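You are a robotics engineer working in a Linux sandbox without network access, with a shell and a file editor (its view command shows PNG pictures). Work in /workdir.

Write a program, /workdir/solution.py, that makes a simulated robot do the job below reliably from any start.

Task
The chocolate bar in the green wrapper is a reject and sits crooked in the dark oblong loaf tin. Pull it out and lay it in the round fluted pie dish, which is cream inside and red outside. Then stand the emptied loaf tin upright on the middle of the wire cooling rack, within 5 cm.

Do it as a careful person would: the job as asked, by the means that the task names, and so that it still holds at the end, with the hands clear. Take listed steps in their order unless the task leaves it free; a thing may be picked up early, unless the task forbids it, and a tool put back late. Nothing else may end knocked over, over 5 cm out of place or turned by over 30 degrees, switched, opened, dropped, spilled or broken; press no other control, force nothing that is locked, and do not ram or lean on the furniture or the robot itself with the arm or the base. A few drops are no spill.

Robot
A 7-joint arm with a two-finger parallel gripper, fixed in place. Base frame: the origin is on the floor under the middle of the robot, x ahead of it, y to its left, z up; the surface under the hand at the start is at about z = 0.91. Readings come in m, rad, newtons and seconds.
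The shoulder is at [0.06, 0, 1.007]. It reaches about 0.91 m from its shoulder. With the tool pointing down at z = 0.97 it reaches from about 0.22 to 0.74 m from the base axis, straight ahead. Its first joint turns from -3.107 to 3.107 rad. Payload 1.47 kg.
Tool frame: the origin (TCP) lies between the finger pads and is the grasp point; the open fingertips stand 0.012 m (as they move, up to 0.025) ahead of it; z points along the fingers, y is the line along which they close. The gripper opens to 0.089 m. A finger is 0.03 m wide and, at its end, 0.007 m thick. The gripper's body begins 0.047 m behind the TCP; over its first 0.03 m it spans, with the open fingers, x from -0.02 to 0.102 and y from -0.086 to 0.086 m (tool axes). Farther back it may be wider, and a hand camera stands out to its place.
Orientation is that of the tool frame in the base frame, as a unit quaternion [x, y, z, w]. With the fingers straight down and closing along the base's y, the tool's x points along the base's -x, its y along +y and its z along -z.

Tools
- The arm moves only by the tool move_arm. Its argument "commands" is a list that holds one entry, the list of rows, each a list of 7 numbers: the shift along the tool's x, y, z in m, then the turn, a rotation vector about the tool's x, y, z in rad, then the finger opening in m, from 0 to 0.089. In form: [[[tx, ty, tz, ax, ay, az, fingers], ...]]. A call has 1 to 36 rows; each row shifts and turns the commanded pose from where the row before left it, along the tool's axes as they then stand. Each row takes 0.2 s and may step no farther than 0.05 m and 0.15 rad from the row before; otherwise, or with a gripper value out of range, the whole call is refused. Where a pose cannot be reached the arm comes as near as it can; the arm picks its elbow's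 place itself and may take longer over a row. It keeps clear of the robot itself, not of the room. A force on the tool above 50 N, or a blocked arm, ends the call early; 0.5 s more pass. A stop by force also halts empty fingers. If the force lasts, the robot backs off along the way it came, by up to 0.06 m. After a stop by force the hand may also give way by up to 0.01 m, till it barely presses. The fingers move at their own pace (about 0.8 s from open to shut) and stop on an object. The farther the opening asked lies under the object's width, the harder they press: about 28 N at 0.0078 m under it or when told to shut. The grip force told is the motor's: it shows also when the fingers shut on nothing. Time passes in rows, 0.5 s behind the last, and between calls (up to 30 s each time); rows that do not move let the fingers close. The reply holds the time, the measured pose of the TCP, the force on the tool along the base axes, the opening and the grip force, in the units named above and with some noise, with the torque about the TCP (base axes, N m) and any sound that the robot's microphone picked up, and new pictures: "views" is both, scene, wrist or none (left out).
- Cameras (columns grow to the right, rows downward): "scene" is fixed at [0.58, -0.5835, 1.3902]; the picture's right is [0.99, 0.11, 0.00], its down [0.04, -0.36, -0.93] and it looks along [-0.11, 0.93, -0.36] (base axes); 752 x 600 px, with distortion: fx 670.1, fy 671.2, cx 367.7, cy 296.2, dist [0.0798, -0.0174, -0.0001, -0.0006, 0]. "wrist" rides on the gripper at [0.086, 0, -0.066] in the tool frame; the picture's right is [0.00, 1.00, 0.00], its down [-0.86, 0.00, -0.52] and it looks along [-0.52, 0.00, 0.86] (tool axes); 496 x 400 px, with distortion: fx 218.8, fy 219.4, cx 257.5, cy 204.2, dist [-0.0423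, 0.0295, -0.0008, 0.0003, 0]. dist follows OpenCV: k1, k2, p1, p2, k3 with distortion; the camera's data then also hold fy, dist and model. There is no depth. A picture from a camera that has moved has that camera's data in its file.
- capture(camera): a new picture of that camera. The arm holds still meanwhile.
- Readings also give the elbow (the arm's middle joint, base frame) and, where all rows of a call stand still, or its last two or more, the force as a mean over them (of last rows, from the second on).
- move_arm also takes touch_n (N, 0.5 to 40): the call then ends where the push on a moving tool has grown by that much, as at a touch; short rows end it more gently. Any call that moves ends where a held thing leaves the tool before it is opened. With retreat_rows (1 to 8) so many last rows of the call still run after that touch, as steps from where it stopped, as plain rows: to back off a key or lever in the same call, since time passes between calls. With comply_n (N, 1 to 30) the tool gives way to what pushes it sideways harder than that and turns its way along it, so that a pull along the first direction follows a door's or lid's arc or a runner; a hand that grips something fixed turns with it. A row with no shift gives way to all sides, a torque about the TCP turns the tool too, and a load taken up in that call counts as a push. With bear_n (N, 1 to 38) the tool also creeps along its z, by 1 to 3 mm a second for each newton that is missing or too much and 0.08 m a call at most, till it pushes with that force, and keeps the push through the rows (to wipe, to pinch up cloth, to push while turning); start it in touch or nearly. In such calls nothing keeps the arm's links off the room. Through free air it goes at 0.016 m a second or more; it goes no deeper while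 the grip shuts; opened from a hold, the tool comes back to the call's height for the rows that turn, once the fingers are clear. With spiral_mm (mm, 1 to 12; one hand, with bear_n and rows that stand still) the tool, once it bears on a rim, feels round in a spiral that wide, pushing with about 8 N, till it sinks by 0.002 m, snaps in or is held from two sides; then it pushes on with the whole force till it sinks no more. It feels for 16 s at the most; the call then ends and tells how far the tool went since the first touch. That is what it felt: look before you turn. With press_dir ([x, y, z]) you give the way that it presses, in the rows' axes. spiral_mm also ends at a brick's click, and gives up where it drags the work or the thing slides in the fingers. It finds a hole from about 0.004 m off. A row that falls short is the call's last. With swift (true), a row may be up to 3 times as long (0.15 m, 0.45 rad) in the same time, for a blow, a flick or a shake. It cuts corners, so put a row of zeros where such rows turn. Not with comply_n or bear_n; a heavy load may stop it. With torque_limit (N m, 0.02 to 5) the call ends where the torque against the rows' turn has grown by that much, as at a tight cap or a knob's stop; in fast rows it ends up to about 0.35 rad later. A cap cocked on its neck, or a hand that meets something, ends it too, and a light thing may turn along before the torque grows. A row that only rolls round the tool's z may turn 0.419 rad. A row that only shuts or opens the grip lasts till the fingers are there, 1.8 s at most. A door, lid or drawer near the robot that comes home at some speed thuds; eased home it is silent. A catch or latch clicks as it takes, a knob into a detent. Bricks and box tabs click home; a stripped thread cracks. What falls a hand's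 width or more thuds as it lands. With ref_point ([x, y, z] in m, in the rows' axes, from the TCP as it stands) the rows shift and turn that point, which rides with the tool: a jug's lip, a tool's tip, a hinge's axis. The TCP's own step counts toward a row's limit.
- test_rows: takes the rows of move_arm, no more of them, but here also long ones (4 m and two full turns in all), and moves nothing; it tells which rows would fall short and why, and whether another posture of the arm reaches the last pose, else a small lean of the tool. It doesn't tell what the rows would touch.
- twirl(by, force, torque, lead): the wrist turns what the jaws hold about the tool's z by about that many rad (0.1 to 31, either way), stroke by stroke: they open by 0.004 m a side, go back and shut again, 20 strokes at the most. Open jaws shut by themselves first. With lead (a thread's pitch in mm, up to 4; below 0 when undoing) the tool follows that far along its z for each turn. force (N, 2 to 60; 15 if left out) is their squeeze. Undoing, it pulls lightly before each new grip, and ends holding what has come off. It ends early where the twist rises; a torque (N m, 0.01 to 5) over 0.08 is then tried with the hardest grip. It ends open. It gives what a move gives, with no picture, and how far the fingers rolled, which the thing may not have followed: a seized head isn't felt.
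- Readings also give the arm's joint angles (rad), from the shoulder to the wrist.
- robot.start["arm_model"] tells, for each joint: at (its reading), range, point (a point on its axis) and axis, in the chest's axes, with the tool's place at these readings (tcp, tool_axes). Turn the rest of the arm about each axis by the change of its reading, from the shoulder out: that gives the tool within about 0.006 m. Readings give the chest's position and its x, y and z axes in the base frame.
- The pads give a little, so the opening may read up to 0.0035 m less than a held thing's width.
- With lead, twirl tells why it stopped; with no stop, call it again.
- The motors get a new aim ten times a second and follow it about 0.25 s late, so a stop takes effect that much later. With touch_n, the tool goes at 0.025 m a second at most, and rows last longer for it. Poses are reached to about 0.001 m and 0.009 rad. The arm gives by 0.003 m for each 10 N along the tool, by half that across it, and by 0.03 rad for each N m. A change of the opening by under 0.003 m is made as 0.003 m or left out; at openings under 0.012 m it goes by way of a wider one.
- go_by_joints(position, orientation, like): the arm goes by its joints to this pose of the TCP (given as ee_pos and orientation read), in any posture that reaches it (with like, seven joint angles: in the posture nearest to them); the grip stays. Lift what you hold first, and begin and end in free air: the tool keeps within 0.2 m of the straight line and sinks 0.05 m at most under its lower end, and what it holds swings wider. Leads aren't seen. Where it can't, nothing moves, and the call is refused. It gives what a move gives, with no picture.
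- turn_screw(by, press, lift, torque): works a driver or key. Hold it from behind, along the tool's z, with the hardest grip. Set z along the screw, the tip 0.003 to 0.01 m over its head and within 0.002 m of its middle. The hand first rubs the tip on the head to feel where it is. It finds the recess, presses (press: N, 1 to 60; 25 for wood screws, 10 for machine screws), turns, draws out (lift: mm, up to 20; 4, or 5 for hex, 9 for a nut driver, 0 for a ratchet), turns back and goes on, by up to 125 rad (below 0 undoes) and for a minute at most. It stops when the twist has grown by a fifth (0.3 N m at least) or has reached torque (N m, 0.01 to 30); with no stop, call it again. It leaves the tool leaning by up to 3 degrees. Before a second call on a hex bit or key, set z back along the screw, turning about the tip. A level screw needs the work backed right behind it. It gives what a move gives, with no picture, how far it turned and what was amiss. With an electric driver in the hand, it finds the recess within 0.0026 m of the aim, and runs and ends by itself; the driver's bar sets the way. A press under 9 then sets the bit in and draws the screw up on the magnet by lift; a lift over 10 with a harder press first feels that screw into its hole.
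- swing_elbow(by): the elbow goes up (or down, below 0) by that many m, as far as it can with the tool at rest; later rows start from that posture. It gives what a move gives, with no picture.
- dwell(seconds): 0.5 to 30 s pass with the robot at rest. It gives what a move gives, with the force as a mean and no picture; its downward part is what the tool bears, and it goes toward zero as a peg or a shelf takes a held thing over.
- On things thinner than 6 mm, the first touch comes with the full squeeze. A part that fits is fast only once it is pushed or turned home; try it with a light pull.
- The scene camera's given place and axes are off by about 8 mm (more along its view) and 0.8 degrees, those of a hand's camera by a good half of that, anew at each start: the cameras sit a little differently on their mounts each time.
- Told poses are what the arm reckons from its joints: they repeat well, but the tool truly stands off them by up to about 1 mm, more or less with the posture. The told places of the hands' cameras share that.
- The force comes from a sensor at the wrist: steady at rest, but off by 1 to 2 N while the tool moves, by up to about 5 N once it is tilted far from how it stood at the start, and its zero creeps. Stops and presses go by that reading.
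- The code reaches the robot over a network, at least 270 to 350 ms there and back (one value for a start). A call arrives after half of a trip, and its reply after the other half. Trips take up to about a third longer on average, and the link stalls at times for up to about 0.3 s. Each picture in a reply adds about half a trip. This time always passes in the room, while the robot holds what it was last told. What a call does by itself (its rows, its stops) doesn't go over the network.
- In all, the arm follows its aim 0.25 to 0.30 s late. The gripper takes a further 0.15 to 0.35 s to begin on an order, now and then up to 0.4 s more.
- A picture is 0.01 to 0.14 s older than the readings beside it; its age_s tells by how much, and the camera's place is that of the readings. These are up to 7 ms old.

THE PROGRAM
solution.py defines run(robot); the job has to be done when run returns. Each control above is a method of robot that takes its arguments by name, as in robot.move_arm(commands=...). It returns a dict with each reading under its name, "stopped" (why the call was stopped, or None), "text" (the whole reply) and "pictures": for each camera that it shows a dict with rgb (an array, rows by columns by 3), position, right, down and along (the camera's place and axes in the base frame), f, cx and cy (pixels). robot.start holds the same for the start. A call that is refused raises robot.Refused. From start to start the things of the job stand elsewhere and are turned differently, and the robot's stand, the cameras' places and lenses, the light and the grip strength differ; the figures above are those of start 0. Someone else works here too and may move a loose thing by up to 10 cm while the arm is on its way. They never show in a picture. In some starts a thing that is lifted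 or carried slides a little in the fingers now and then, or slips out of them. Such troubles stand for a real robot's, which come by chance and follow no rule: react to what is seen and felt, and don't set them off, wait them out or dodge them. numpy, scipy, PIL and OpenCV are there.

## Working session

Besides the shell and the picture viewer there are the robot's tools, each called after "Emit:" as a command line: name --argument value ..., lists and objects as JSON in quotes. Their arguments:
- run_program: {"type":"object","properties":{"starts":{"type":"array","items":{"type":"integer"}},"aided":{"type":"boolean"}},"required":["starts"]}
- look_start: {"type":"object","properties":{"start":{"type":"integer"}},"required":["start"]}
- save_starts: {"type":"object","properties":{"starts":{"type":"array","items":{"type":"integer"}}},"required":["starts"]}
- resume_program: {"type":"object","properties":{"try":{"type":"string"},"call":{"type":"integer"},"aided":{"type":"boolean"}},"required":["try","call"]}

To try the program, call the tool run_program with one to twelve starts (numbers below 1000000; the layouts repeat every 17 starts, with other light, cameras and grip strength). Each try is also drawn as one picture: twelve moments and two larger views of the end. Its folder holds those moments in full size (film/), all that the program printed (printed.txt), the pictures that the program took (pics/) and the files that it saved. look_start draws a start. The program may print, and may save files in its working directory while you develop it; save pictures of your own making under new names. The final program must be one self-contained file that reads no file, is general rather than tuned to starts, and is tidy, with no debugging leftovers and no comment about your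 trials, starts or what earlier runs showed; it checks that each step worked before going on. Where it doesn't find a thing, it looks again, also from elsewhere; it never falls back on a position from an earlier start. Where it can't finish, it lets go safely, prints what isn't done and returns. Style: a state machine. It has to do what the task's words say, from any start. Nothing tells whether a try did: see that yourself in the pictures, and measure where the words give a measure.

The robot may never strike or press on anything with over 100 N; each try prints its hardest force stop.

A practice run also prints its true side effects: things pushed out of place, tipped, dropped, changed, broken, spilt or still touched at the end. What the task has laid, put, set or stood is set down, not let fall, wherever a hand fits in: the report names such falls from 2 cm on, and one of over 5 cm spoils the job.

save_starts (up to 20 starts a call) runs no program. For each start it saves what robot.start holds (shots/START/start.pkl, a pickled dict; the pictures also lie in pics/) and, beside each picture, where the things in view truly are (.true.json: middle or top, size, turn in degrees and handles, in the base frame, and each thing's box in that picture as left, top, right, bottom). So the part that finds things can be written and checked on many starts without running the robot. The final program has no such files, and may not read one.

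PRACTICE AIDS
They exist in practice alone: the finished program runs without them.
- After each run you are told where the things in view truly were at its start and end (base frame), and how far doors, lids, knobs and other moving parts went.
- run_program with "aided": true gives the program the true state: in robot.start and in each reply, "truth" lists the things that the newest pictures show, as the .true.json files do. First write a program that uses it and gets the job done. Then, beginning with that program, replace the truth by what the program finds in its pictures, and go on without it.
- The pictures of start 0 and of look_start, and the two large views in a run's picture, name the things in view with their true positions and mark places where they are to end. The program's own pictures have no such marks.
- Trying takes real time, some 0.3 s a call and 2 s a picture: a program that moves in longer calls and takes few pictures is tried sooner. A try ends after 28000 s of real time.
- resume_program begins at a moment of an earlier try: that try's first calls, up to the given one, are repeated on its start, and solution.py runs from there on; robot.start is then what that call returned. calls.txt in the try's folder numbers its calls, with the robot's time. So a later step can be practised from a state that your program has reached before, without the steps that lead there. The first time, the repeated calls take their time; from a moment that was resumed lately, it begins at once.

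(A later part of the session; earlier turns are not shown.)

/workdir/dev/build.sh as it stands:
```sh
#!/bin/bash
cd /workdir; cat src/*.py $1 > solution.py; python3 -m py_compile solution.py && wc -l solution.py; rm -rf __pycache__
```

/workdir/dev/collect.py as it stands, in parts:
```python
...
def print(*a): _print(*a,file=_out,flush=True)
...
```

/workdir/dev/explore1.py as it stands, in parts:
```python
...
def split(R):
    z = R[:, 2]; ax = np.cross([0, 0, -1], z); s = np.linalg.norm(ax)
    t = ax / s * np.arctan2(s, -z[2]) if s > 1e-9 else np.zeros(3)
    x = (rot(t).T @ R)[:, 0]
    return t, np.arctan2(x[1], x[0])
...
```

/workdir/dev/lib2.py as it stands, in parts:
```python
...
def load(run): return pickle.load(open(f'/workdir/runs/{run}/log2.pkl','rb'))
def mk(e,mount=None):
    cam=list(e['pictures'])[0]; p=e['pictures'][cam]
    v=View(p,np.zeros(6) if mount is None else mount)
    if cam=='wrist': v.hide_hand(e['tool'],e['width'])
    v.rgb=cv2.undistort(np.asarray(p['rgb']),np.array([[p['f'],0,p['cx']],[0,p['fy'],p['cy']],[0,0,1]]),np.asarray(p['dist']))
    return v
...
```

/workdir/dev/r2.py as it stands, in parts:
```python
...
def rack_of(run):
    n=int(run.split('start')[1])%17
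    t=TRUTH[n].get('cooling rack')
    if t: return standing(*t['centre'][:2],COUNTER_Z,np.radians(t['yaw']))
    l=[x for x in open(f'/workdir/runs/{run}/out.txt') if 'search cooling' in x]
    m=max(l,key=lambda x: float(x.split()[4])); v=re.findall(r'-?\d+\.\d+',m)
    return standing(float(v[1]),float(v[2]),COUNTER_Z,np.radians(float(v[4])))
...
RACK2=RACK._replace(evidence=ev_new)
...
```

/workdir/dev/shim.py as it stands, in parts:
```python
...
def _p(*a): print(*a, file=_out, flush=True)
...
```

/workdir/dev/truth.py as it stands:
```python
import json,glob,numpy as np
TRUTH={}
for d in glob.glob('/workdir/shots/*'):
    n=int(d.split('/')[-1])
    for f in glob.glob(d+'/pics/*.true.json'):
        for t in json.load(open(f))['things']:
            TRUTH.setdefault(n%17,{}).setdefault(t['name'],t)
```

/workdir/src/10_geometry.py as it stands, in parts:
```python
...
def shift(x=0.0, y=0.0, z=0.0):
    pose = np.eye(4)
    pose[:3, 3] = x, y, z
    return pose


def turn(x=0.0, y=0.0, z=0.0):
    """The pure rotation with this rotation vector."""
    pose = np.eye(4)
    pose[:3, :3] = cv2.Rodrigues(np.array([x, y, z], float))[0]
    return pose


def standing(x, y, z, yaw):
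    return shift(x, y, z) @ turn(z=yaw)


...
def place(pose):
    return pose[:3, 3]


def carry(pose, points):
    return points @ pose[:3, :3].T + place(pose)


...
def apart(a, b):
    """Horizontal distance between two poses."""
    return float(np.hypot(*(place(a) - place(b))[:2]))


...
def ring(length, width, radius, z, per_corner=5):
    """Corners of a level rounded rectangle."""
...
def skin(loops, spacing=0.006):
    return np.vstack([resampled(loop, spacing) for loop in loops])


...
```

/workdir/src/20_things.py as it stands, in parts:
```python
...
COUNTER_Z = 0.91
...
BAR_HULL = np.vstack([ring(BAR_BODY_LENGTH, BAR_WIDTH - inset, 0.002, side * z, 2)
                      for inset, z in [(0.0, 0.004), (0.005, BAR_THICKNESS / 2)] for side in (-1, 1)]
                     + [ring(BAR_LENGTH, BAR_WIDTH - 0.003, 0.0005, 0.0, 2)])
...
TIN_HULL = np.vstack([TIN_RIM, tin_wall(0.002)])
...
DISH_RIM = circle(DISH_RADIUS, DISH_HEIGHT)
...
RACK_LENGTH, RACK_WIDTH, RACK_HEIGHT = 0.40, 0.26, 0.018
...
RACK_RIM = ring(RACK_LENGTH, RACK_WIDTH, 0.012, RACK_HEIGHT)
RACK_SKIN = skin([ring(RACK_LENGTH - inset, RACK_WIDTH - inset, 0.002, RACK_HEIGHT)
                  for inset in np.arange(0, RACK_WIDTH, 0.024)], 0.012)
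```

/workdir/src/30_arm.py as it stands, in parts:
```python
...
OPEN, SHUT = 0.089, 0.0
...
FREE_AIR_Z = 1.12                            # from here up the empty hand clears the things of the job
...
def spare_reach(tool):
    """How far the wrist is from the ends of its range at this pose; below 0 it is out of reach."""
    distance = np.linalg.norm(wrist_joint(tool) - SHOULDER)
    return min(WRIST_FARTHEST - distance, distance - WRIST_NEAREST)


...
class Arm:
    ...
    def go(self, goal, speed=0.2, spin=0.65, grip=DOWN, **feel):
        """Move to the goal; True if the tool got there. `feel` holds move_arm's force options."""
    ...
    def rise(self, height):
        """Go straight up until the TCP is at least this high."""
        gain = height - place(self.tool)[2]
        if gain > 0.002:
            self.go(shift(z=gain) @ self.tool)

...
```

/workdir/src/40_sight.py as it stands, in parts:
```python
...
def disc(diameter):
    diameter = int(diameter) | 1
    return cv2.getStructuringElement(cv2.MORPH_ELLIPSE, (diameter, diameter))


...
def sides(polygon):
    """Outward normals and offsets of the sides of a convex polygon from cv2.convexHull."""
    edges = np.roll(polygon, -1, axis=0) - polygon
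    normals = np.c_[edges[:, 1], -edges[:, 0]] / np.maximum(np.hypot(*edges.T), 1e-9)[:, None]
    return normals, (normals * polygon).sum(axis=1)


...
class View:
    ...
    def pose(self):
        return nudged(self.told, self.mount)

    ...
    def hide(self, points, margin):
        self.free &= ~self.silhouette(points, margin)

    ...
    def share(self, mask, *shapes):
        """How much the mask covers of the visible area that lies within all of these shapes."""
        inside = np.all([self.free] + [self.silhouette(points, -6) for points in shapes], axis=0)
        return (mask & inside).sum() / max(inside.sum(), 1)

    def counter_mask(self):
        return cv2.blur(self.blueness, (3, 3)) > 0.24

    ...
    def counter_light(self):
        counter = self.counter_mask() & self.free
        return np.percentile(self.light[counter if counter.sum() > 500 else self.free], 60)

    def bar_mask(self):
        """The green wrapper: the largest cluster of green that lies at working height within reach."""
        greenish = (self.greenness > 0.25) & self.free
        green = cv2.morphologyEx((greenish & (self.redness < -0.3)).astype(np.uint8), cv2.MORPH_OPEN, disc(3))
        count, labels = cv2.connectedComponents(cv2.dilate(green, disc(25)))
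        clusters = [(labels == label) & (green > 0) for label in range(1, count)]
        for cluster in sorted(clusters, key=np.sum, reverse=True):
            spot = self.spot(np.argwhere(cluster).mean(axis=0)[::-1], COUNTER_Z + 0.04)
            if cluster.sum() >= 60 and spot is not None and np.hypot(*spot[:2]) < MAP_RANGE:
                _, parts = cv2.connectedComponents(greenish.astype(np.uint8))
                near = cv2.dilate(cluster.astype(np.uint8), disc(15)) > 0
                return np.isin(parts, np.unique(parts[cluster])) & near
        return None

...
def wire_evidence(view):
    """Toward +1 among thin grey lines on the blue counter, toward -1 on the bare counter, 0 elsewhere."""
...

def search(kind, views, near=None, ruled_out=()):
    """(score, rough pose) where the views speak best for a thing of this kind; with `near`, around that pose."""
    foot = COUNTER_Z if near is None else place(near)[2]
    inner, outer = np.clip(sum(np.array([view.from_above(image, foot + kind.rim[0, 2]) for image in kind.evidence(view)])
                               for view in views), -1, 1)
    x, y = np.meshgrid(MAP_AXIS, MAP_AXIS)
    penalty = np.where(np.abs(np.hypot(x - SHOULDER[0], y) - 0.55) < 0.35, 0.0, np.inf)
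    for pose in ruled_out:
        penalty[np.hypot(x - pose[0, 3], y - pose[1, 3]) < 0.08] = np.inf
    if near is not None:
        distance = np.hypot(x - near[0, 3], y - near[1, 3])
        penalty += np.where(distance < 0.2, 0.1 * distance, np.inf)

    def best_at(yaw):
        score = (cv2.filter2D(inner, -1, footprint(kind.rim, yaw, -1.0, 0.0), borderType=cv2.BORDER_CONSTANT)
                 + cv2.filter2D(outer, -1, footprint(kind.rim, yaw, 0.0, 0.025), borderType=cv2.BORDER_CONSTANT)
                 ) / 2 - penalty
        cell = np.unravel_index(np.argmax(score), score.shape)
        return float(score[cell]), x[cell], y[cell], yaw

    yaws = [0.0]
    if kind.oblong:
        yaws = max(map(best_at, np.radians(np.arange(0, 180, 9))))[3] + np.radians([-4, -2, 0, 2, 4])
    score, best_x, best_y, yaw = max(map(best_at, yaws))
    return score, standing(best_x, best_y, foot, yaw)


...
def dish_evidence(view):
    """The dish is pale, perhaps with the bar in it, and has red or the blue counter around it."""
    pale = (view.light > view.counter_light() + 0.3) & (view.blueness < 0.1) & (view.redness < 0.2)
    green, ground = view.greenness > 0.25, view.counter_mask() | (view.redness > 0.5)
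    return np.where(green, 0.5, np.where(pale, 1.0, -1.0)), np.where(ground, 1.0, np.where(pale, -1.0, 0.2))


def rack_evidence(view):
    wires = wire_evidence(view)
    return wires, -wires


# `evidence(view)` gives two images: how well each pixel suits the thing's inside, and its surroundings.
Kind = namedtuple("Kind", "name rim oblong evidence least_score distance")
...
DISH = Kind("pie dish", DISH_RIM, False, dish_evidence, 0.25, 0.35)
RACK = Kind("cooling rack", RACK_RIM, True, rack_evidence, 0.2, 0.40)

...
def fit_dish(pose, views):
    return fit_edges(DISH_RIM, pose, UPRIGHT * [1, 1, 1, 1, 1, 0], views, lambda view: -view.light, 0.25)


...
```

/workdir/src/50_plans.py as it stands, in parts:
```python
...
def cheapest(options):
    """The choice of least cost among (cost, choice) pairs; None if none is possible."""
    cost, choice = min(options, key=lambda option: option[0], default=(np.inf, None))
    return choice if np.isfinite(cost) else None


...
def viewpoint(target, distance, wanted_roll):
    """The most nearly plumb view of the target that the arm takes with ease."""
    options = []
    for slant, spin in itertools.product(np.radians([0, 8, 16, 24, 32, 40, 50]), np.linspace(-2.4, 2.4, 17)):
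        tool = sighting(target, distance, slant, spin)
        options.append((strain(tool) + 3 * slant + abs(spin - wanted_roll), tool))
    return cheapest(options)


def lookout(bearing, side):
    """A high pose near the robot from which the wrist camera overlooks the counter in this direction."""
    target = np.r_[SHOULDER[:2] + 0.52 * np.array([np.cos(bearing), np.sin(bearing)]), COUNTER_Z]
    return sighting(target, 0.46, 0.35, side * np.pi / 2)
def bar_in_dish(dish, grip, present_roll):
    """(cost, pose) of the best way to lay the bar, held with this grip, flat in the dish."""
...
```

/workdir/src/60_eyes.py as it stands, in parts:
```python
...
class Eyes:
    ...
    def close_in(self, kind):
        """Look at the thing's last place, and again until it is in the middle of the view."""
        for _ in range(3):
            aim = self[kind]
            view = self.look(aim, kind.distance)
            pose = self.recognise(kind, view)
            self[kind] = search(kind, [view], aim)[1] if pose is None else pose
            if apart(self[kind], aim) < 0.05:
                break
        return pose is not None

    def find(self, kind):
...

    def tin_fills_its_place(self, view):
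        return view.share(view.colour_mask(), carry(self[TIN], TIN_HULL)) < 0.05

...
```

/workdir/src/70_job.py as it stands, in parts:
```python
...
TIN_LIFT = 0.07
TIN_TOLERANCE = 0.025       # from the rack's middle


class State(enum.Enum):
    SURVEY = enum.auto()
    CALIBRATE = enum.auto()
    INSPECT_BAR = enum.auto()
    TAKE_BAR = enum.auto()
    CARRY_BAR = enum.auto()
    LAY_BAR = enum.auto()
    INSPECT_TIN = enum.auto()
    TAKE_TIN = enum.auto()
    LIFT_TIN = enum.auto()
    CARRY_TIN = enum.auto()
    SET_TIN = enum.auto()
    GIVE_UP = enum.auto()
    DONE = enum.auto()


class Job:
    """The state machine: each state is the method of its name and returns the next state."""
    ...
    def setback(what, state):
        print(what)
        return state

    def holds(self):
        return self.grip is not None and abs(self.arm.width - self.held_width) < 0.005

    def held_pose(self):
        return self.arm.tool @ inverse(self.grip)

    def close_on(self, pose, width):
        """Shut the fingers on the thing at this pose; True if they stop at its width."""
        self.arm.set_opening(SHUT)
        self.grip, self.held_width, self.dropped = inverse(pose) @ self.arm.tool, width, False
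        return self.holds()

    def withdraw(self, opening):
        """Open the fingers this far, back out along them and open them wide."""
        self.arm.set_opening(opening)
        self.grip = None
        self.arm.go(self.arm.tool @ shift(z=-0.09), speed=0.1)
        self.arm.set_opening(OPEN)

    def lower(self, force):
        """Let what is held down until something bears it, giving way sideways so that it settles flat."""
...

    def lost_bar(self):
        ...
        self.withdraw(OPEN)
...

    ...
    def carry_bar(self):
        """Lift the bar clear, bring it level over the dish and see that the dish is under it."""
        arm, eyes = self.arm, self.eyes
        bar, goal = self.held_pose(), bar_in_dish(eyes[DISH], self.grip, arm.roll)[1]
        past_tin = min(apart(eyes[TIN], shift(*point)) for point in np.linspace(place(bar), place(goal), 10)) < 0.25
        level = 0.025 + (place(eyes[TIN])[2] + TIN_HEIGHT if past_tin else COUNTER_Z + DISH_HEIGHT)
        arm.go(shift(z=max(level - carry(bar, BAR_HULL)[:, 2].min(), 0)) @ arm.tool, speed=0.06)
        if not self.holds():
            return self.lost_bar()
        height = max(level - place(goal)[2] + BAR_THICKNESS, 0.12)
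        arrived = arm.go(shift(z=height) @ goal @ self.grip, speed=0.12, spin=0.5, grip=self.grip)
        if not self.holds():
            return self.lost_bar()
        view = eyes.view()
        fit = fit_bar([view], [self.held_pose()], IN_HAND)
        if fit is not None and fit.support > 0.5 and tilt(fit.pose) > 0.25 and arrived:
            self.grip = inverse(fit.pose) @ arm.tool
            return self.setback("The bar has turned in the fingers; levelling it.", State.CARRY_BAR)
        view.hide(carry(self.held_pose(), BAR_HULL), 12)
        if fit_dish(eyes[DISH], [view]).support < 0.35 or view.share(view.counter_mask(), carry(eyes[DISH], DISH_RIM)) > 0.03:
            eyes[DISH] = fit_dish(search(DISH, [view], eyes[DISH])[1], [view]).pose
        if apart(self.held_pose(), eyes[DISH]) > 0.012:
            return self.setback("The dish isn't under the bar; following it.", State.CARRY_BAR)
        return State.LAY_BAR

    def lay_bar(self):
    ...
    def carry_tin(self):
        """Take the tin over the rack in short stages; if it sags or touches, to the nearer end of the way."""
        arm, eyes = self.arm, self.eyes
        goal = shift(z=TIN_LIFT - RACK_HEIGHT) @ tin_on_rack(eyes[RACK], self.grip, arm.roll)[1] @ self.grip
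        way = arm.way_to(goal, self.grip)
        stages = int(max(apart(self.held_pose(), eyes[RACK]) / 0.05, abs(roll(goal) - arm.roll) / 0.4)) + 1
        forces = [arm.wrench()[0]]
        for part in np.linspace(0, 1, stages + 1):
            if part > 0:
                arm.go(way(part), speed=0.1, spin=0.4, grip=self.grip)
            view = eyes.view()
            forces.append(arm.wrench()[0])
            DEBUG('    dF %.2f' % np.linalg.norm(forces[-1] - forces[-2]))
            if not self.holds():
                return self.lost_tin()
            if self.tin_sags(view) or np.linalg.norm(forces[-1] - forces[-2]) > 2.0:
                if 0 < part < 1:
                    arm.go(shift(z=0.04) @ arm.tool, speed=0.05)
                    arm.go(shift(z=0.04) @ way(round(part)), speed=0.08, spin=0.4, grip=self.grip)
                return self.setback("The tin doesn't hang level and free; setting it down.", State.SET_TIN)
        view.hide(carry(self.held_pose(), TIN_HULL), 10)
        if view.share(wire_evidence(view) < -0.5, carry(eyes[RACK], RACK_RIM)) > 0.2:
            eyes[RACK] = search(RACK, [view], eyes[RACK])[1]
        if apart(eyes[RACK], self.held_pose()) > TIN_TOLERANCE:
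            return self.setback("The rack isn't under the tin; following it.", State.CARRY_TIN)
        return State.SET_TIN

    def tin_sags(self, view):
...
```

View /tmp/v1.png

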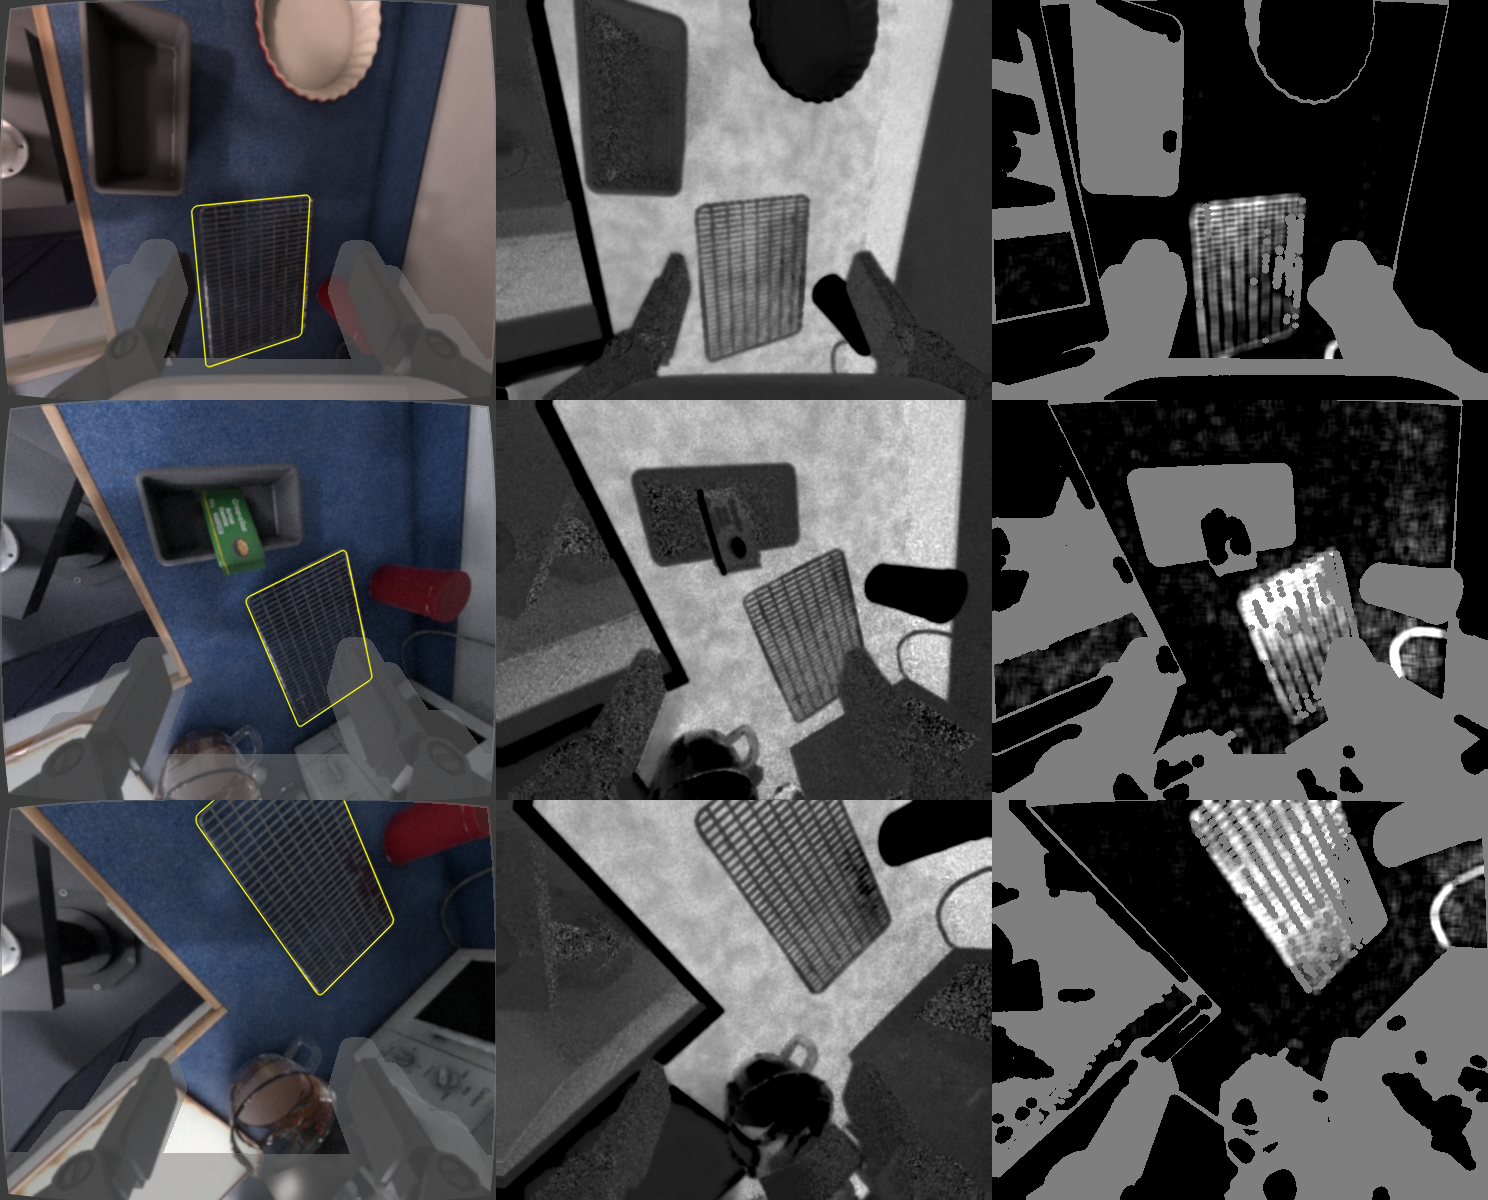

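```bash
cd /workdir && cat > dev/r4.py <<'E'
exec(open('/workdir/dev/r2.py').read().split("if __name__")[0])
for f in sorted(glob.glob('/workdir/runs/0[01][1589]_*/log2.pkl'))[int(sys.argv[1])::2]:
    run=f.split('/')[-2]; L=load(run); R=rack_of(run); n=int(run.split('start')[1])%17
    tin=standing(*TRUTH[n]['loaf tin']['centre'][:2],COUNTER_Z,0)
    out=[l for l in open(f'/workdir/runs/{run}/out.txt')]
    idx=[int(out[i-1].split()[1]) for i,l in enumerate(out) if 'search cooling rack 1' in l and out[i-1].startswith('  pic')]
    s=''
    for i in idx:
        e=L['log'][i]
        if e['tag']!='INSPECT_TIN': continue
        v=mk(e,L['mount']); a,p=search(RACK2,[v],R)
        s+=' (%.2f sh %.2f off %.3f)'%(a,v.share(wire_evidence(v)>0,carry(p,RACK_RIM)),apart(p,R))
    e=[e for e in L['log'] if e['tag']=='CALIBRATE'][0]; v=mk(e,L['mount']); a,p=search(RACK2,[v],tin)
    print(run,n,s,' || tin: %.2f sh %.2f off rack %.2f'%(a,v.share(wire_evidence(v)>0,carry(p,RACK_RIM)),apart(p,R)),flush=True)
E
(timeout 570 python3 dev/r4.py 0 > /tmp/a0.txt & timeout 570 python3 dev/r4.py 1 > /tmp/a1.txt; wait); sort /tmp/a0.txt /tmp/a1.txt
```

```text
008_start144 8  (0.62 sh 0.85 off 0.006) (0.52 sh 0.78 off 0.006) (0.52 sh 0.76 off 0.001) (0.49 sh 0.76 off 0.006) (0.34 sh 0.28 off 0.001)  || tin: 0.30 sh 0.68 off rack 0.05
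008_start154 1  (0.77 sh 0.83 off 0.003) (0.52 sh 0.35 off 0.006)  || tin: 0.08 sh 0.34 off rack 0.23
008_start155 2  (0.62 sh 0.76 off 0.001) (0.77 sh 0.80 off 0.001) (0.42 sh 0.33 off 0.001)  || tin: 0.21 sh 0.32 off rack 0.24
008_start156 3  (0.76 sh 0.90 off 0.002) (0.53 sh 0.31 off 0.003)  || tin: 0.31 sh 0.63 off rack 0.10
008_start157 4  (0.69 sh 0.87 off 0.000) (0.46 sh 0.27 off 0.000)  || tin: 0.32 sh 0.46 off rack 0.17
008_start158 5  (0.66 sh 0.83 off 0.004) (0.39 sh 0.30 off 0.004)  || tin: 0.15 sh 0.24 off rack 0.18
009_start159 6  (0.73 sh 0.80 off 0.004) (0.52 sh 0.33 off 0.004)  || tin: 0.31 sh 0.47 off rack 0.15
009_start160 7  (0.75 sh 0.78 off 0.004) (0.47 sh 0.22 off 0.004)  || tin: 0.21 sh 0.42 off rack 0.19
009_start161 8  (0.65 sh 0.83 off 0.001) (0.39 sh 0.29 off 0.001)  || tin: 0.24 sh 0.40 off rack 0.15
009_start162 9  (0.72 sh 0.77 off 0.003) (0.51 sh 0.33 off 0.003)  || tin: 0.30 sh 0.60 off rack 0.11
009_start163 10  (0.80 sh 0.82 off 0.003) (0.56 sh 0.33 off 0.005)  || tin: 0.13 sh 0.26 off rack 0.23
009_start164 11  (0.67 sh 0.85 off 0.006) (0.60 sh 0.77 off 0.005) (0.61 sh 0.78 off 0.005) (0.40 sh 0.28 off 0.005)  || tin: 0.26 sh 0.49 off rack 0.10
009_start165 12  (0.70 sh 0.96 off 0.004) (0.74 sh 0.87 off 0.005) (0.53 sh 0.39 off 0.001)  || tin: 0.31 sh 0.59 off rack 0.14
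009_start166 13  (0.83 sh 0.94 off 0.007) (0.56 sh 0.39 off 0.007)  || tin: 0.30 sh 0.49 off rack 0.17
009_start167 14  (0.55 sh 0.78 off 0.006) (0.51 sh 0.63 off 0.001) (0.37 sh 0.16 off 0.001)  || tin: 0.28 sh 0.52 off rack 0.10
009_start168 15  (0.78 sh 0.92 off 0.002) (0.73 sh 0.85 off 0.009) (0.48 sh 0.26 off 0.002)  || tin: 0.26 sh 0.72 off rack 0.06
009_start169 16  (0.71 sh 0.98 off 0.002) (0.54 sh 0.43 off 0.002)  || tin: 0.31 sh 0.44 off rack 0.18
009_start170 0  (0.79 sh 0.86 off 0.002) (0.51 sh 0.32 off 0.002)  || tin: 0.29 sh 0.51 off rack 0.16
011_start171 1   || tin: 0.05 sh 0.00 off rack 0.35
011_start172 2  (0.73 sh 0.88 off 0.001) (0.69 sh 0.81 off 0.001) (0.47 sh 0.46 off 0.001)  || tin: 0.14 sh 0.00 off rack 0.46
011_start173 3  (0.78 sh 0.98 off 0.003) (0.78 sh 0.92 off 0.004) (0.74 sh 0.86 off 0.005) (0.55 sh 0.36 off 0.004)  || tin: 0.34 sh 0.63 off rack 0.11
011_start174 4  (0.83 sh 0.94 off 0.000) (0.77 sh 0.80 off 0.005) (0.59 sh 0.34 off 0.007)  || tin: 0.25 sh 0.48 off rack 0.17
011_start175 5  (0.61 sh 0.80 off 0.008) (0.38 sh 0.57 off 0.004) (0.31 sh 0.18 off 0.004)  || tin: 0.14 sh 0.18 off rack 0.22
011_start176 6  (0.78 sh 0.80 off 0.008) (0.78 sh 0.81 off 0.008) (0.76 sh 0.86 off 0.004) (0.56 sh 0.33 off 0.004)  || tin: 0.33 sh 0.44 off rack 0.17
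011_start177 7  (0.82 sh 0.90 off 0.003) (0.70 sh 0.74 off 0.004) (0.56 sh 0.35 off 0.003)  || tin: 0.21 sh 0.30 off rack 0.23
011_start178 8  (0.67 sh 0.81 off 0.006) (0.42 sh 0.70 off 0.006) (0.44 sh 0.73 off 0.001) (0.35 sh 0.26 off 0.001)  || tin: 0.24 sh 0.40 off rack 0.15
015_start171 1  (0.15 sh 0.51 off 0.143) (0.18 sh 0.33 off 0.083) (0.15 sh 0.36 off 0.013)  || tin: 0.13 sh 0.26 off rack 0.22
015_start179 9  (0.67 sh 0.93 off 0.010) (0.77 sh 0.84 off 0.003) (0.75 sh 0.76 off 0.003) (0.52 sh 0.29 off 0.003) (0.50 sh 0.44 off 0.003)  || tin: 0.29 sh 0.64 off rack 0.10
015_start180 10  (0.67 sh 0.70 off 0.003) (0.41 sh 0.09 off 0.003) (0.38 sh 0.19 off 0.004)  || tin: 0.12 sh 0.00 off rack 0.49
015_start181 11  (0.65 sh 0.84 off 0.006) (0.28 sh 0.31 off 0.007) (0.36 sh 0.25 off 0.002)  || tin: 0.10 sh 0.02 off rack 0.16
015_start182 12  (0.19 sh 0.43 off 0.190) (0.11 sh 0.28 off 0.195) (0.03 sh 0.00 off 0.199) (0.77 sh 0.85 off 0.004)  || tin: 0.29 sh 0.60 off rack 0.15
015_start183 13  (0.67 sh 0.62 off 0.005) (0.41 sh 0.23 off 0.003) (0.48 sh 0.27 off 0.005) (0.38 sh 0.23 off 0.003)  || tin: 0.25 sh 0.47 off rack 0.16
015_start184 14  (0.47 sh 0.71 off 0.001) (0.40 sh 0.21 off 0.004) (0.38 sh 0.18 off 0.001)  || tin: 0.37 sh 0.58 off rack 0.09
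015_start192 5  (0.68 sh 0.85 off 0.008) (0.32 sh 0.36 off 0.003) (0.36 sh 0.29 off 0.004)  || tin: 0.13 sh 0.18 off rack 0.22
```

```bash
cd /workdir && for f in runs/00[89]*/out.txt runs/011*/out.txt; do echo -n "$f: "; awk '/^==/{s=$2} (s=="CARRY_BAR"||s=="LAY_BAR") && /share|fit_dish/{printf "%s:%s %s | ", substr(s,1,1), $1, $2} END{print ""}' $f; done; grep -h "bar_grip" runs/009*/out.txt
```

```text
runs/008_start144/out.txt: C:fit_dish 0.54 | C:share 0.000 | L:share 0.001 | 
runs/008_start154/out.txt: C:fit_dish 0.89 | C:share 0.000 | L:share 0.012 | 
runs/008_start155/out.txt: C:fit_dish 0.59 | C:share 0.000 | L:share 0.000 | 
runs/008_start156/out.txt: C:fit_dish 0.68 | C:share 0.000 | L:share 0.002 | 
runs/008_start157/out.txt: C:fit_dish 0.54 | C:share 0.001 | L:share 0.002 | 
runs/008_start158/out.txt: C:fit_dish 0.68 | C:share 0.000 | L:share 0.000 | 
runs/009_start159/out.txt: C:fit_dish 0.82 | C:share 0.000 | L:share 0.001 | 
runs/009_start160/out.txt: C:fit_dish 0.95 | C:share 0.000 | L:share 0.000 | 
runs/009_start161/out.txt: C:fit_dish 0.63 | C:share 0.000 | L:share 0.002 | 
runs/009_start162/out.txt: C:fit_dish 0.88 | C:share 0.000 | L:share 0.000 | 
runs/009_start163/out.txt: C:fit_dish 0.86 | C:share 0.000 | L:share 0.006 | 
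runs/009_start164/out.txt: C:fit_dish 0.65 | C:share 0.000 | L:share 0.004 | 
runs/009_start165/out.txt: C:fit_dish 0.82 | C:share 0.000 | L:share 0.000 | 
runs/009_start166/out.txt: C:fit_dish 0.84 | C:share 0.000 | L:share 0.000 | 
runs/009_start167/out.txt: C:fit_dish 0.92 | C:share 0.000 | L:share 0.000 | 
runs/009_start168/out.txt: C:fit_dish 0.82 | C:share 0.000 | L:share 0.002 | 
runs/009_start169/out.txt: C:fit_dish 0.81 | C:share 0.000 | L:share 0.000 | 
runs/009_start170/out.txt: C:fit_dish 0.78 | C:share 0.000 | L:share 0.008 | 
runs/011_start171/out.txt: 
runs/011_start172/out.txt: C:fit_dish 0.74 | C:share 0.000 | L:share 0.000 | 
runs/011_start173/out.txt: C:fit_dish 0.73 | C:share 0.000 | L:share 0.001 | 
runs/011_start174/out.txt: C:fit_dish 0.62 | C:share 0.000 | L:share 0.000 | 
runs/011_start175/out.txt: C:fit_dish 0.67 | C:share 0.000 | L:share 0.000 | 
runs/011_start176/out.txt: C:fit_dish 0.89 | C:share 0.000 | L:share 0.000 | 
runs/011_start177/out.txt: C:fit_dish 0.87 | C:share 0.000 | L:share 0.000 | 
runs/011_start178/out.txt: C:fit_dish 0.95 | C:share 0.000 | L:share 0.000 | 
    bar_grip (array([ 0.    ,  0.    , -0.0064,  0.    ,  0.3491, -0.    ]), 0.089)
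    bar_grip (array([ 0.    ,  0.    , -0.0064,  0.    ,  0.3491, -0.    ]), 0.089)
    bar_grip (array([ 0.    ,  0.    , -0.0022, -0.    ,  0.    , -3.1416]), 0.089)
    bar_grip (array([ 0.    ,  0.    , -0.0064,  0.    ,  0.3491, -0.    ]), 0.089)
    bar_grip (array([ 0.    ,  0.    , -0.0064,  0.    ,  0.3491, -0.    ]), 0.089)
    bar_grip (array([ 0.    ,  0.    , -0.0064,  0.    ,  0.3491, -0.    ]), 0.089)
    bar_grip (array([ 0.    ,  0.    , -0.0022,  0.    ,  0.    ,  0.    ]), 0.089)
    bar_grip (array([ 0.    ,  0.    , -0.0022, -0.    ,  0.    , -3.1416]), 0.089)
    bar_grip (array([ 0.    ,  0.    , -0.0022,  0.    ,  0.    ,  0.    ]), 0.089)
    bar_grip (array([ 0.    ,  0.    , -0.0064,  0.    ,  0.3491, -0.    ]), 0.089)
    bar_grip (array([ 0.    ,  0.    , -0.0064,  0.    ,  0.3491, -0.    ]), 0.089)
    bar_grip (array([ 0.    ,  0.    , -0.0022, -0.    ,  0.    , -3.1416]), 0.089)
    bar_grip (array([ 0.    ,  0.    , -0.0022,  0.    ,  0.    ,  0.    ]), 0.089)
    bar_grip (array([ 0.    ,  0.    , -0.0064,  0.    ,  0.3491, -0.    ]), 0.089)
```

```bash
cd /workdir && grep -n "\.points\|RACK_SKIN" src/*.py; python3 - <<'E'
import re
def sub(f,a,b,n=1):
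    s=open(f).read(); assert s.count(a)>=1,(f,a); open(f,'w').write(s.replace(a,b,n))
sub('src/20_things.py','''RACK_SKIN = skin([ring(RACK_LENGTH - inset, RACK_WIDTH - inset, 0.002, RACK_HEIGHT)
                  for inset in np.arange(0, RACK_WIDTH, 0.024)], 0.012)
''','')
sub('src/40_sight.py','''def rack_evidence(view):
    wires = wire_evidence(view)
    return wires, -wires
''','''def rack_evidence(view):
    """The rack shows wires, perhaps with the tin on them, but nothing broad and pale."""
    wires = wire_evidence(view)
    pale = cv2.morphologyEx(view.pale_mask().astype(np.uint8), cv2.MORPH_OPEN, disc(11)) > 0
    return np.where(pale, -1.0, wires), -wires
''')
sub('src/40_sight.py','''    pale = (view.light > view.counter_light() + 0.3) & (view.blueness < 0.1) & (view.redness < 0.2)
''','''    pale = view.pale_mask() & (view.redness < 0.2)
''')
sub('src/40_sight.py','''    def bar_mask(self):''','''    def pale_mask(self):
        return (self.light > self.counter_light() + 0.3) & (self.blueness < 0.1)

    def bar_mask(self):''')
sub('src/40_sight.py','rack_evidence, 0.2, 0.40','rack_evidence, 0.22, 0.40')
sub('src/40_sight.py','''def search(kind, views, near=None, ruled_out=()):
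    """(score, rough pose) where the views speak best for a thing of this kind; with `near`, around that pose."""''',
'''def search(kind, views, near=None, within=0.2, ruled_out=()):
    """(score, rough pose) where the views speak best for a thing of this kind; with `near`, around that pose."""''')
sub('src/40_sight.py','np.where(distance < 0.2, 0.1','np.where(distance < within, 0.1')
sub('src/60_eyes.py','''        for _ in range(3):
            aim = self[kind]''','''        for _ in range(4):
            aim = self[kind]''')
sub('src/60_eyes.py','''            if apart(self[kind], aim) < 0.05:
                break
        return pose is not None
''','''            if apart(self[kind], aim) < 0.05:
                return pose is not None
        return False
''')
sub('src/60_eyes.py','''    def tin_fills_its_place(self, view):''','''    def dish_fills_its_place(self, view):
        return view.share(view.counter_mask(), carry(self[DISH], DISH_RIM)) < 0.03

    def tin_fills_its_place(self, view):''')
sub('src/70_job.py','''    LAY_BAR = enum.auto()''','''    SEEK_DISH = enum.auto()
    LAY_BAR = enum.auto()''')
sub('src/70_job.py','''        view.hide(carry(self.held_pose(), BAR_HULL), 12)
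        if fit_dish(eyes[DISH], [view]).support < 0.35 or view.share(view.counter_mask(), carry(eyes[DISH], DISH_RIM)) > 0.03:
            eyes[DISH] = fit_dish(search(DISH, [view], eyes[DISH])[1], [view]).pose
        if apart(self.held_pose(), eyes[DISH]) > 0.012:
            return self.setback("The dish isn't under the bar; following it.", State.CARRY_BAR)
        return State.LAY_BAR
''','''        if apart(self.held_pose(), eyes[DISH]) > BAR_TOLERANCE:
            return self.setback("The bar didn't get over the dish; trying again.", State.CARRY_BAR)
        view = self.past_bar(view)
        if fit_dish(eyes[DISH], [view]).support < 0.35 or not eyes.dish_fills_its_place(view):
            return self.setback("The dish isn't seen under the bar; looking for it.", State.SEEK_DISH)
        return State.LAY_BAR

    def seek_dish(self):
        """Rock the hand over the dish's last place, to see past the bar on both sides."""
        arm, eyes = self.arm, self.eyes
        arm.rise(FREE_AIR_Z)
        bar, views = self.held_pose(), []
        for bank in (-0.35, 0.35, 0.0):
            tool = bar @ turn(x=bank) @ self.grip
            if bank == 0 or spare_reach(tool) > 0:
                arm.go(tool, spin=0.5, grip=self.grip)
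                views.append(self.past_bar(eyes.view()))
        if not self.holds():
            return self.lost_bar()
        rough = search(DISH, views, eyes[DISH], within=0.13)[1]
        fit = max((fit_dish(rough, [view]) for view in views), key=lambda fit: fit.points)
        if fit.support > 0.4:
            eyes[DISH] = fit.pose
            return State.CARRY_BAR if apart(bar, fit.pose) > BAR_TOLERANCE else State.LAY_BAR
        self.lower(4)
        eyes.bar = self.held_pose()
        self.withdraw(OPEN)
        return self.setback("The dish wasn't seen; the bar is laid down to look with a free hand.", State.INSPECT_BAR)
''')
sub('src/70_job.py','''        view = eyes.view()
        if self.holds() and view.share(view.counter_mask(), carry(eyes[DISH], DISH_RIM)) > 0.03:
            return self.setback("The dish has moved; looking again.", State.CARRY_BAR)
''','''        if self.holds() and not eyes.dish_fills_its_place(self.past_bar(eyes.view())):
            return self.setback("The dish isn't seen under the bar; looking for it.", State.SEEK_DISH)
''')
sub('src/70_job.py','''    def close_on(self, pose, width):''','''    def past_bar(self, view):
        """The view without the part that the held bar covers."""
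        view.hide(carry(self.held_pose(), BAR_HULL), 12)
        return view

    def close_on(self, pose, width):''')
sub('src/70_job.py','''TIN_TOLERANCE = 0.025       # from the rack's middle
''','''TIN_TOLERANCE = 0.025       # from the rack's middle
BAR_TOLERANCE = 0.012       # from the dish's middle, before the bar is let down
''')
sub('src/70_job.py','''        view.hide(carry(self.held_pose(), TIN_HULL), 10)
        if view.share(wire_evidence(view) < -0.5, carry(eyes[RACK], RACK_RIM)) > 0.2:
            eyes[RACK] = search(RACK, [view], eyes[RACK])[1]
        if apart(eyes[RACK], self.held_pose()) > TIN_TOLERANCE:
            return self.setback("The rack isn't under the tin; following it.", State.CARRY_TIN)
        return State.SET_TIN
''','''        return State.SET_TIN
''')
sub('src/50_plans.py','''    return cheapest(options)




def slackened''','''    return cheapest(options)


def slackened''')
E
cat > dev/stress3.py <<'E'


_run0 = run
def run(robot):
    seed = int(np.asarray(robot.start['pictures']['scene']['rgb']).astype(np.int64).sum()) % 100000
    rng = np.random.default_rng(seed)
    lay0 = Job.lay_bar; n = [0]; true = []
    def off():
        a, r = rng.uniform(0, 6.28), rng.uniform(0.05, 0.1); return shift(r * np.cos(a), r * np.sin(a))
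    def lay(self):
        if not true: true.append(self.eyes[DISH])
        _p('STRESS result', n[0], apart(self.eyes[DISH], true[0])); print('STRESS result %.4f' % apart(self.eyes[DISH], true[0]))
        if n[0] < 3:
            n[0] += 1
            for _ in range(50):
                o = off()
                if np.isfinite(bar_in_dish(o @ true[0], self.grip, self.arm.roll)[0]): break
            _p('STRESS dish', place(o)); self.eyes[DISH] = o @ true[0]
            return State.CARRY_BAR
        lay0(self); return State.DONE
    Job.lay_bar = lay
    _run0(robot)
E
dev/build.sh "dev/shim.py dev/stress3.py"
```

```text
src/20_things.py:37:RACK_SKIN = skin([ring(RACK_LENGTH - inset, RACK_WIDTH - inset, 0.002, RACK_HEIGHT)
1357 solution.py
```

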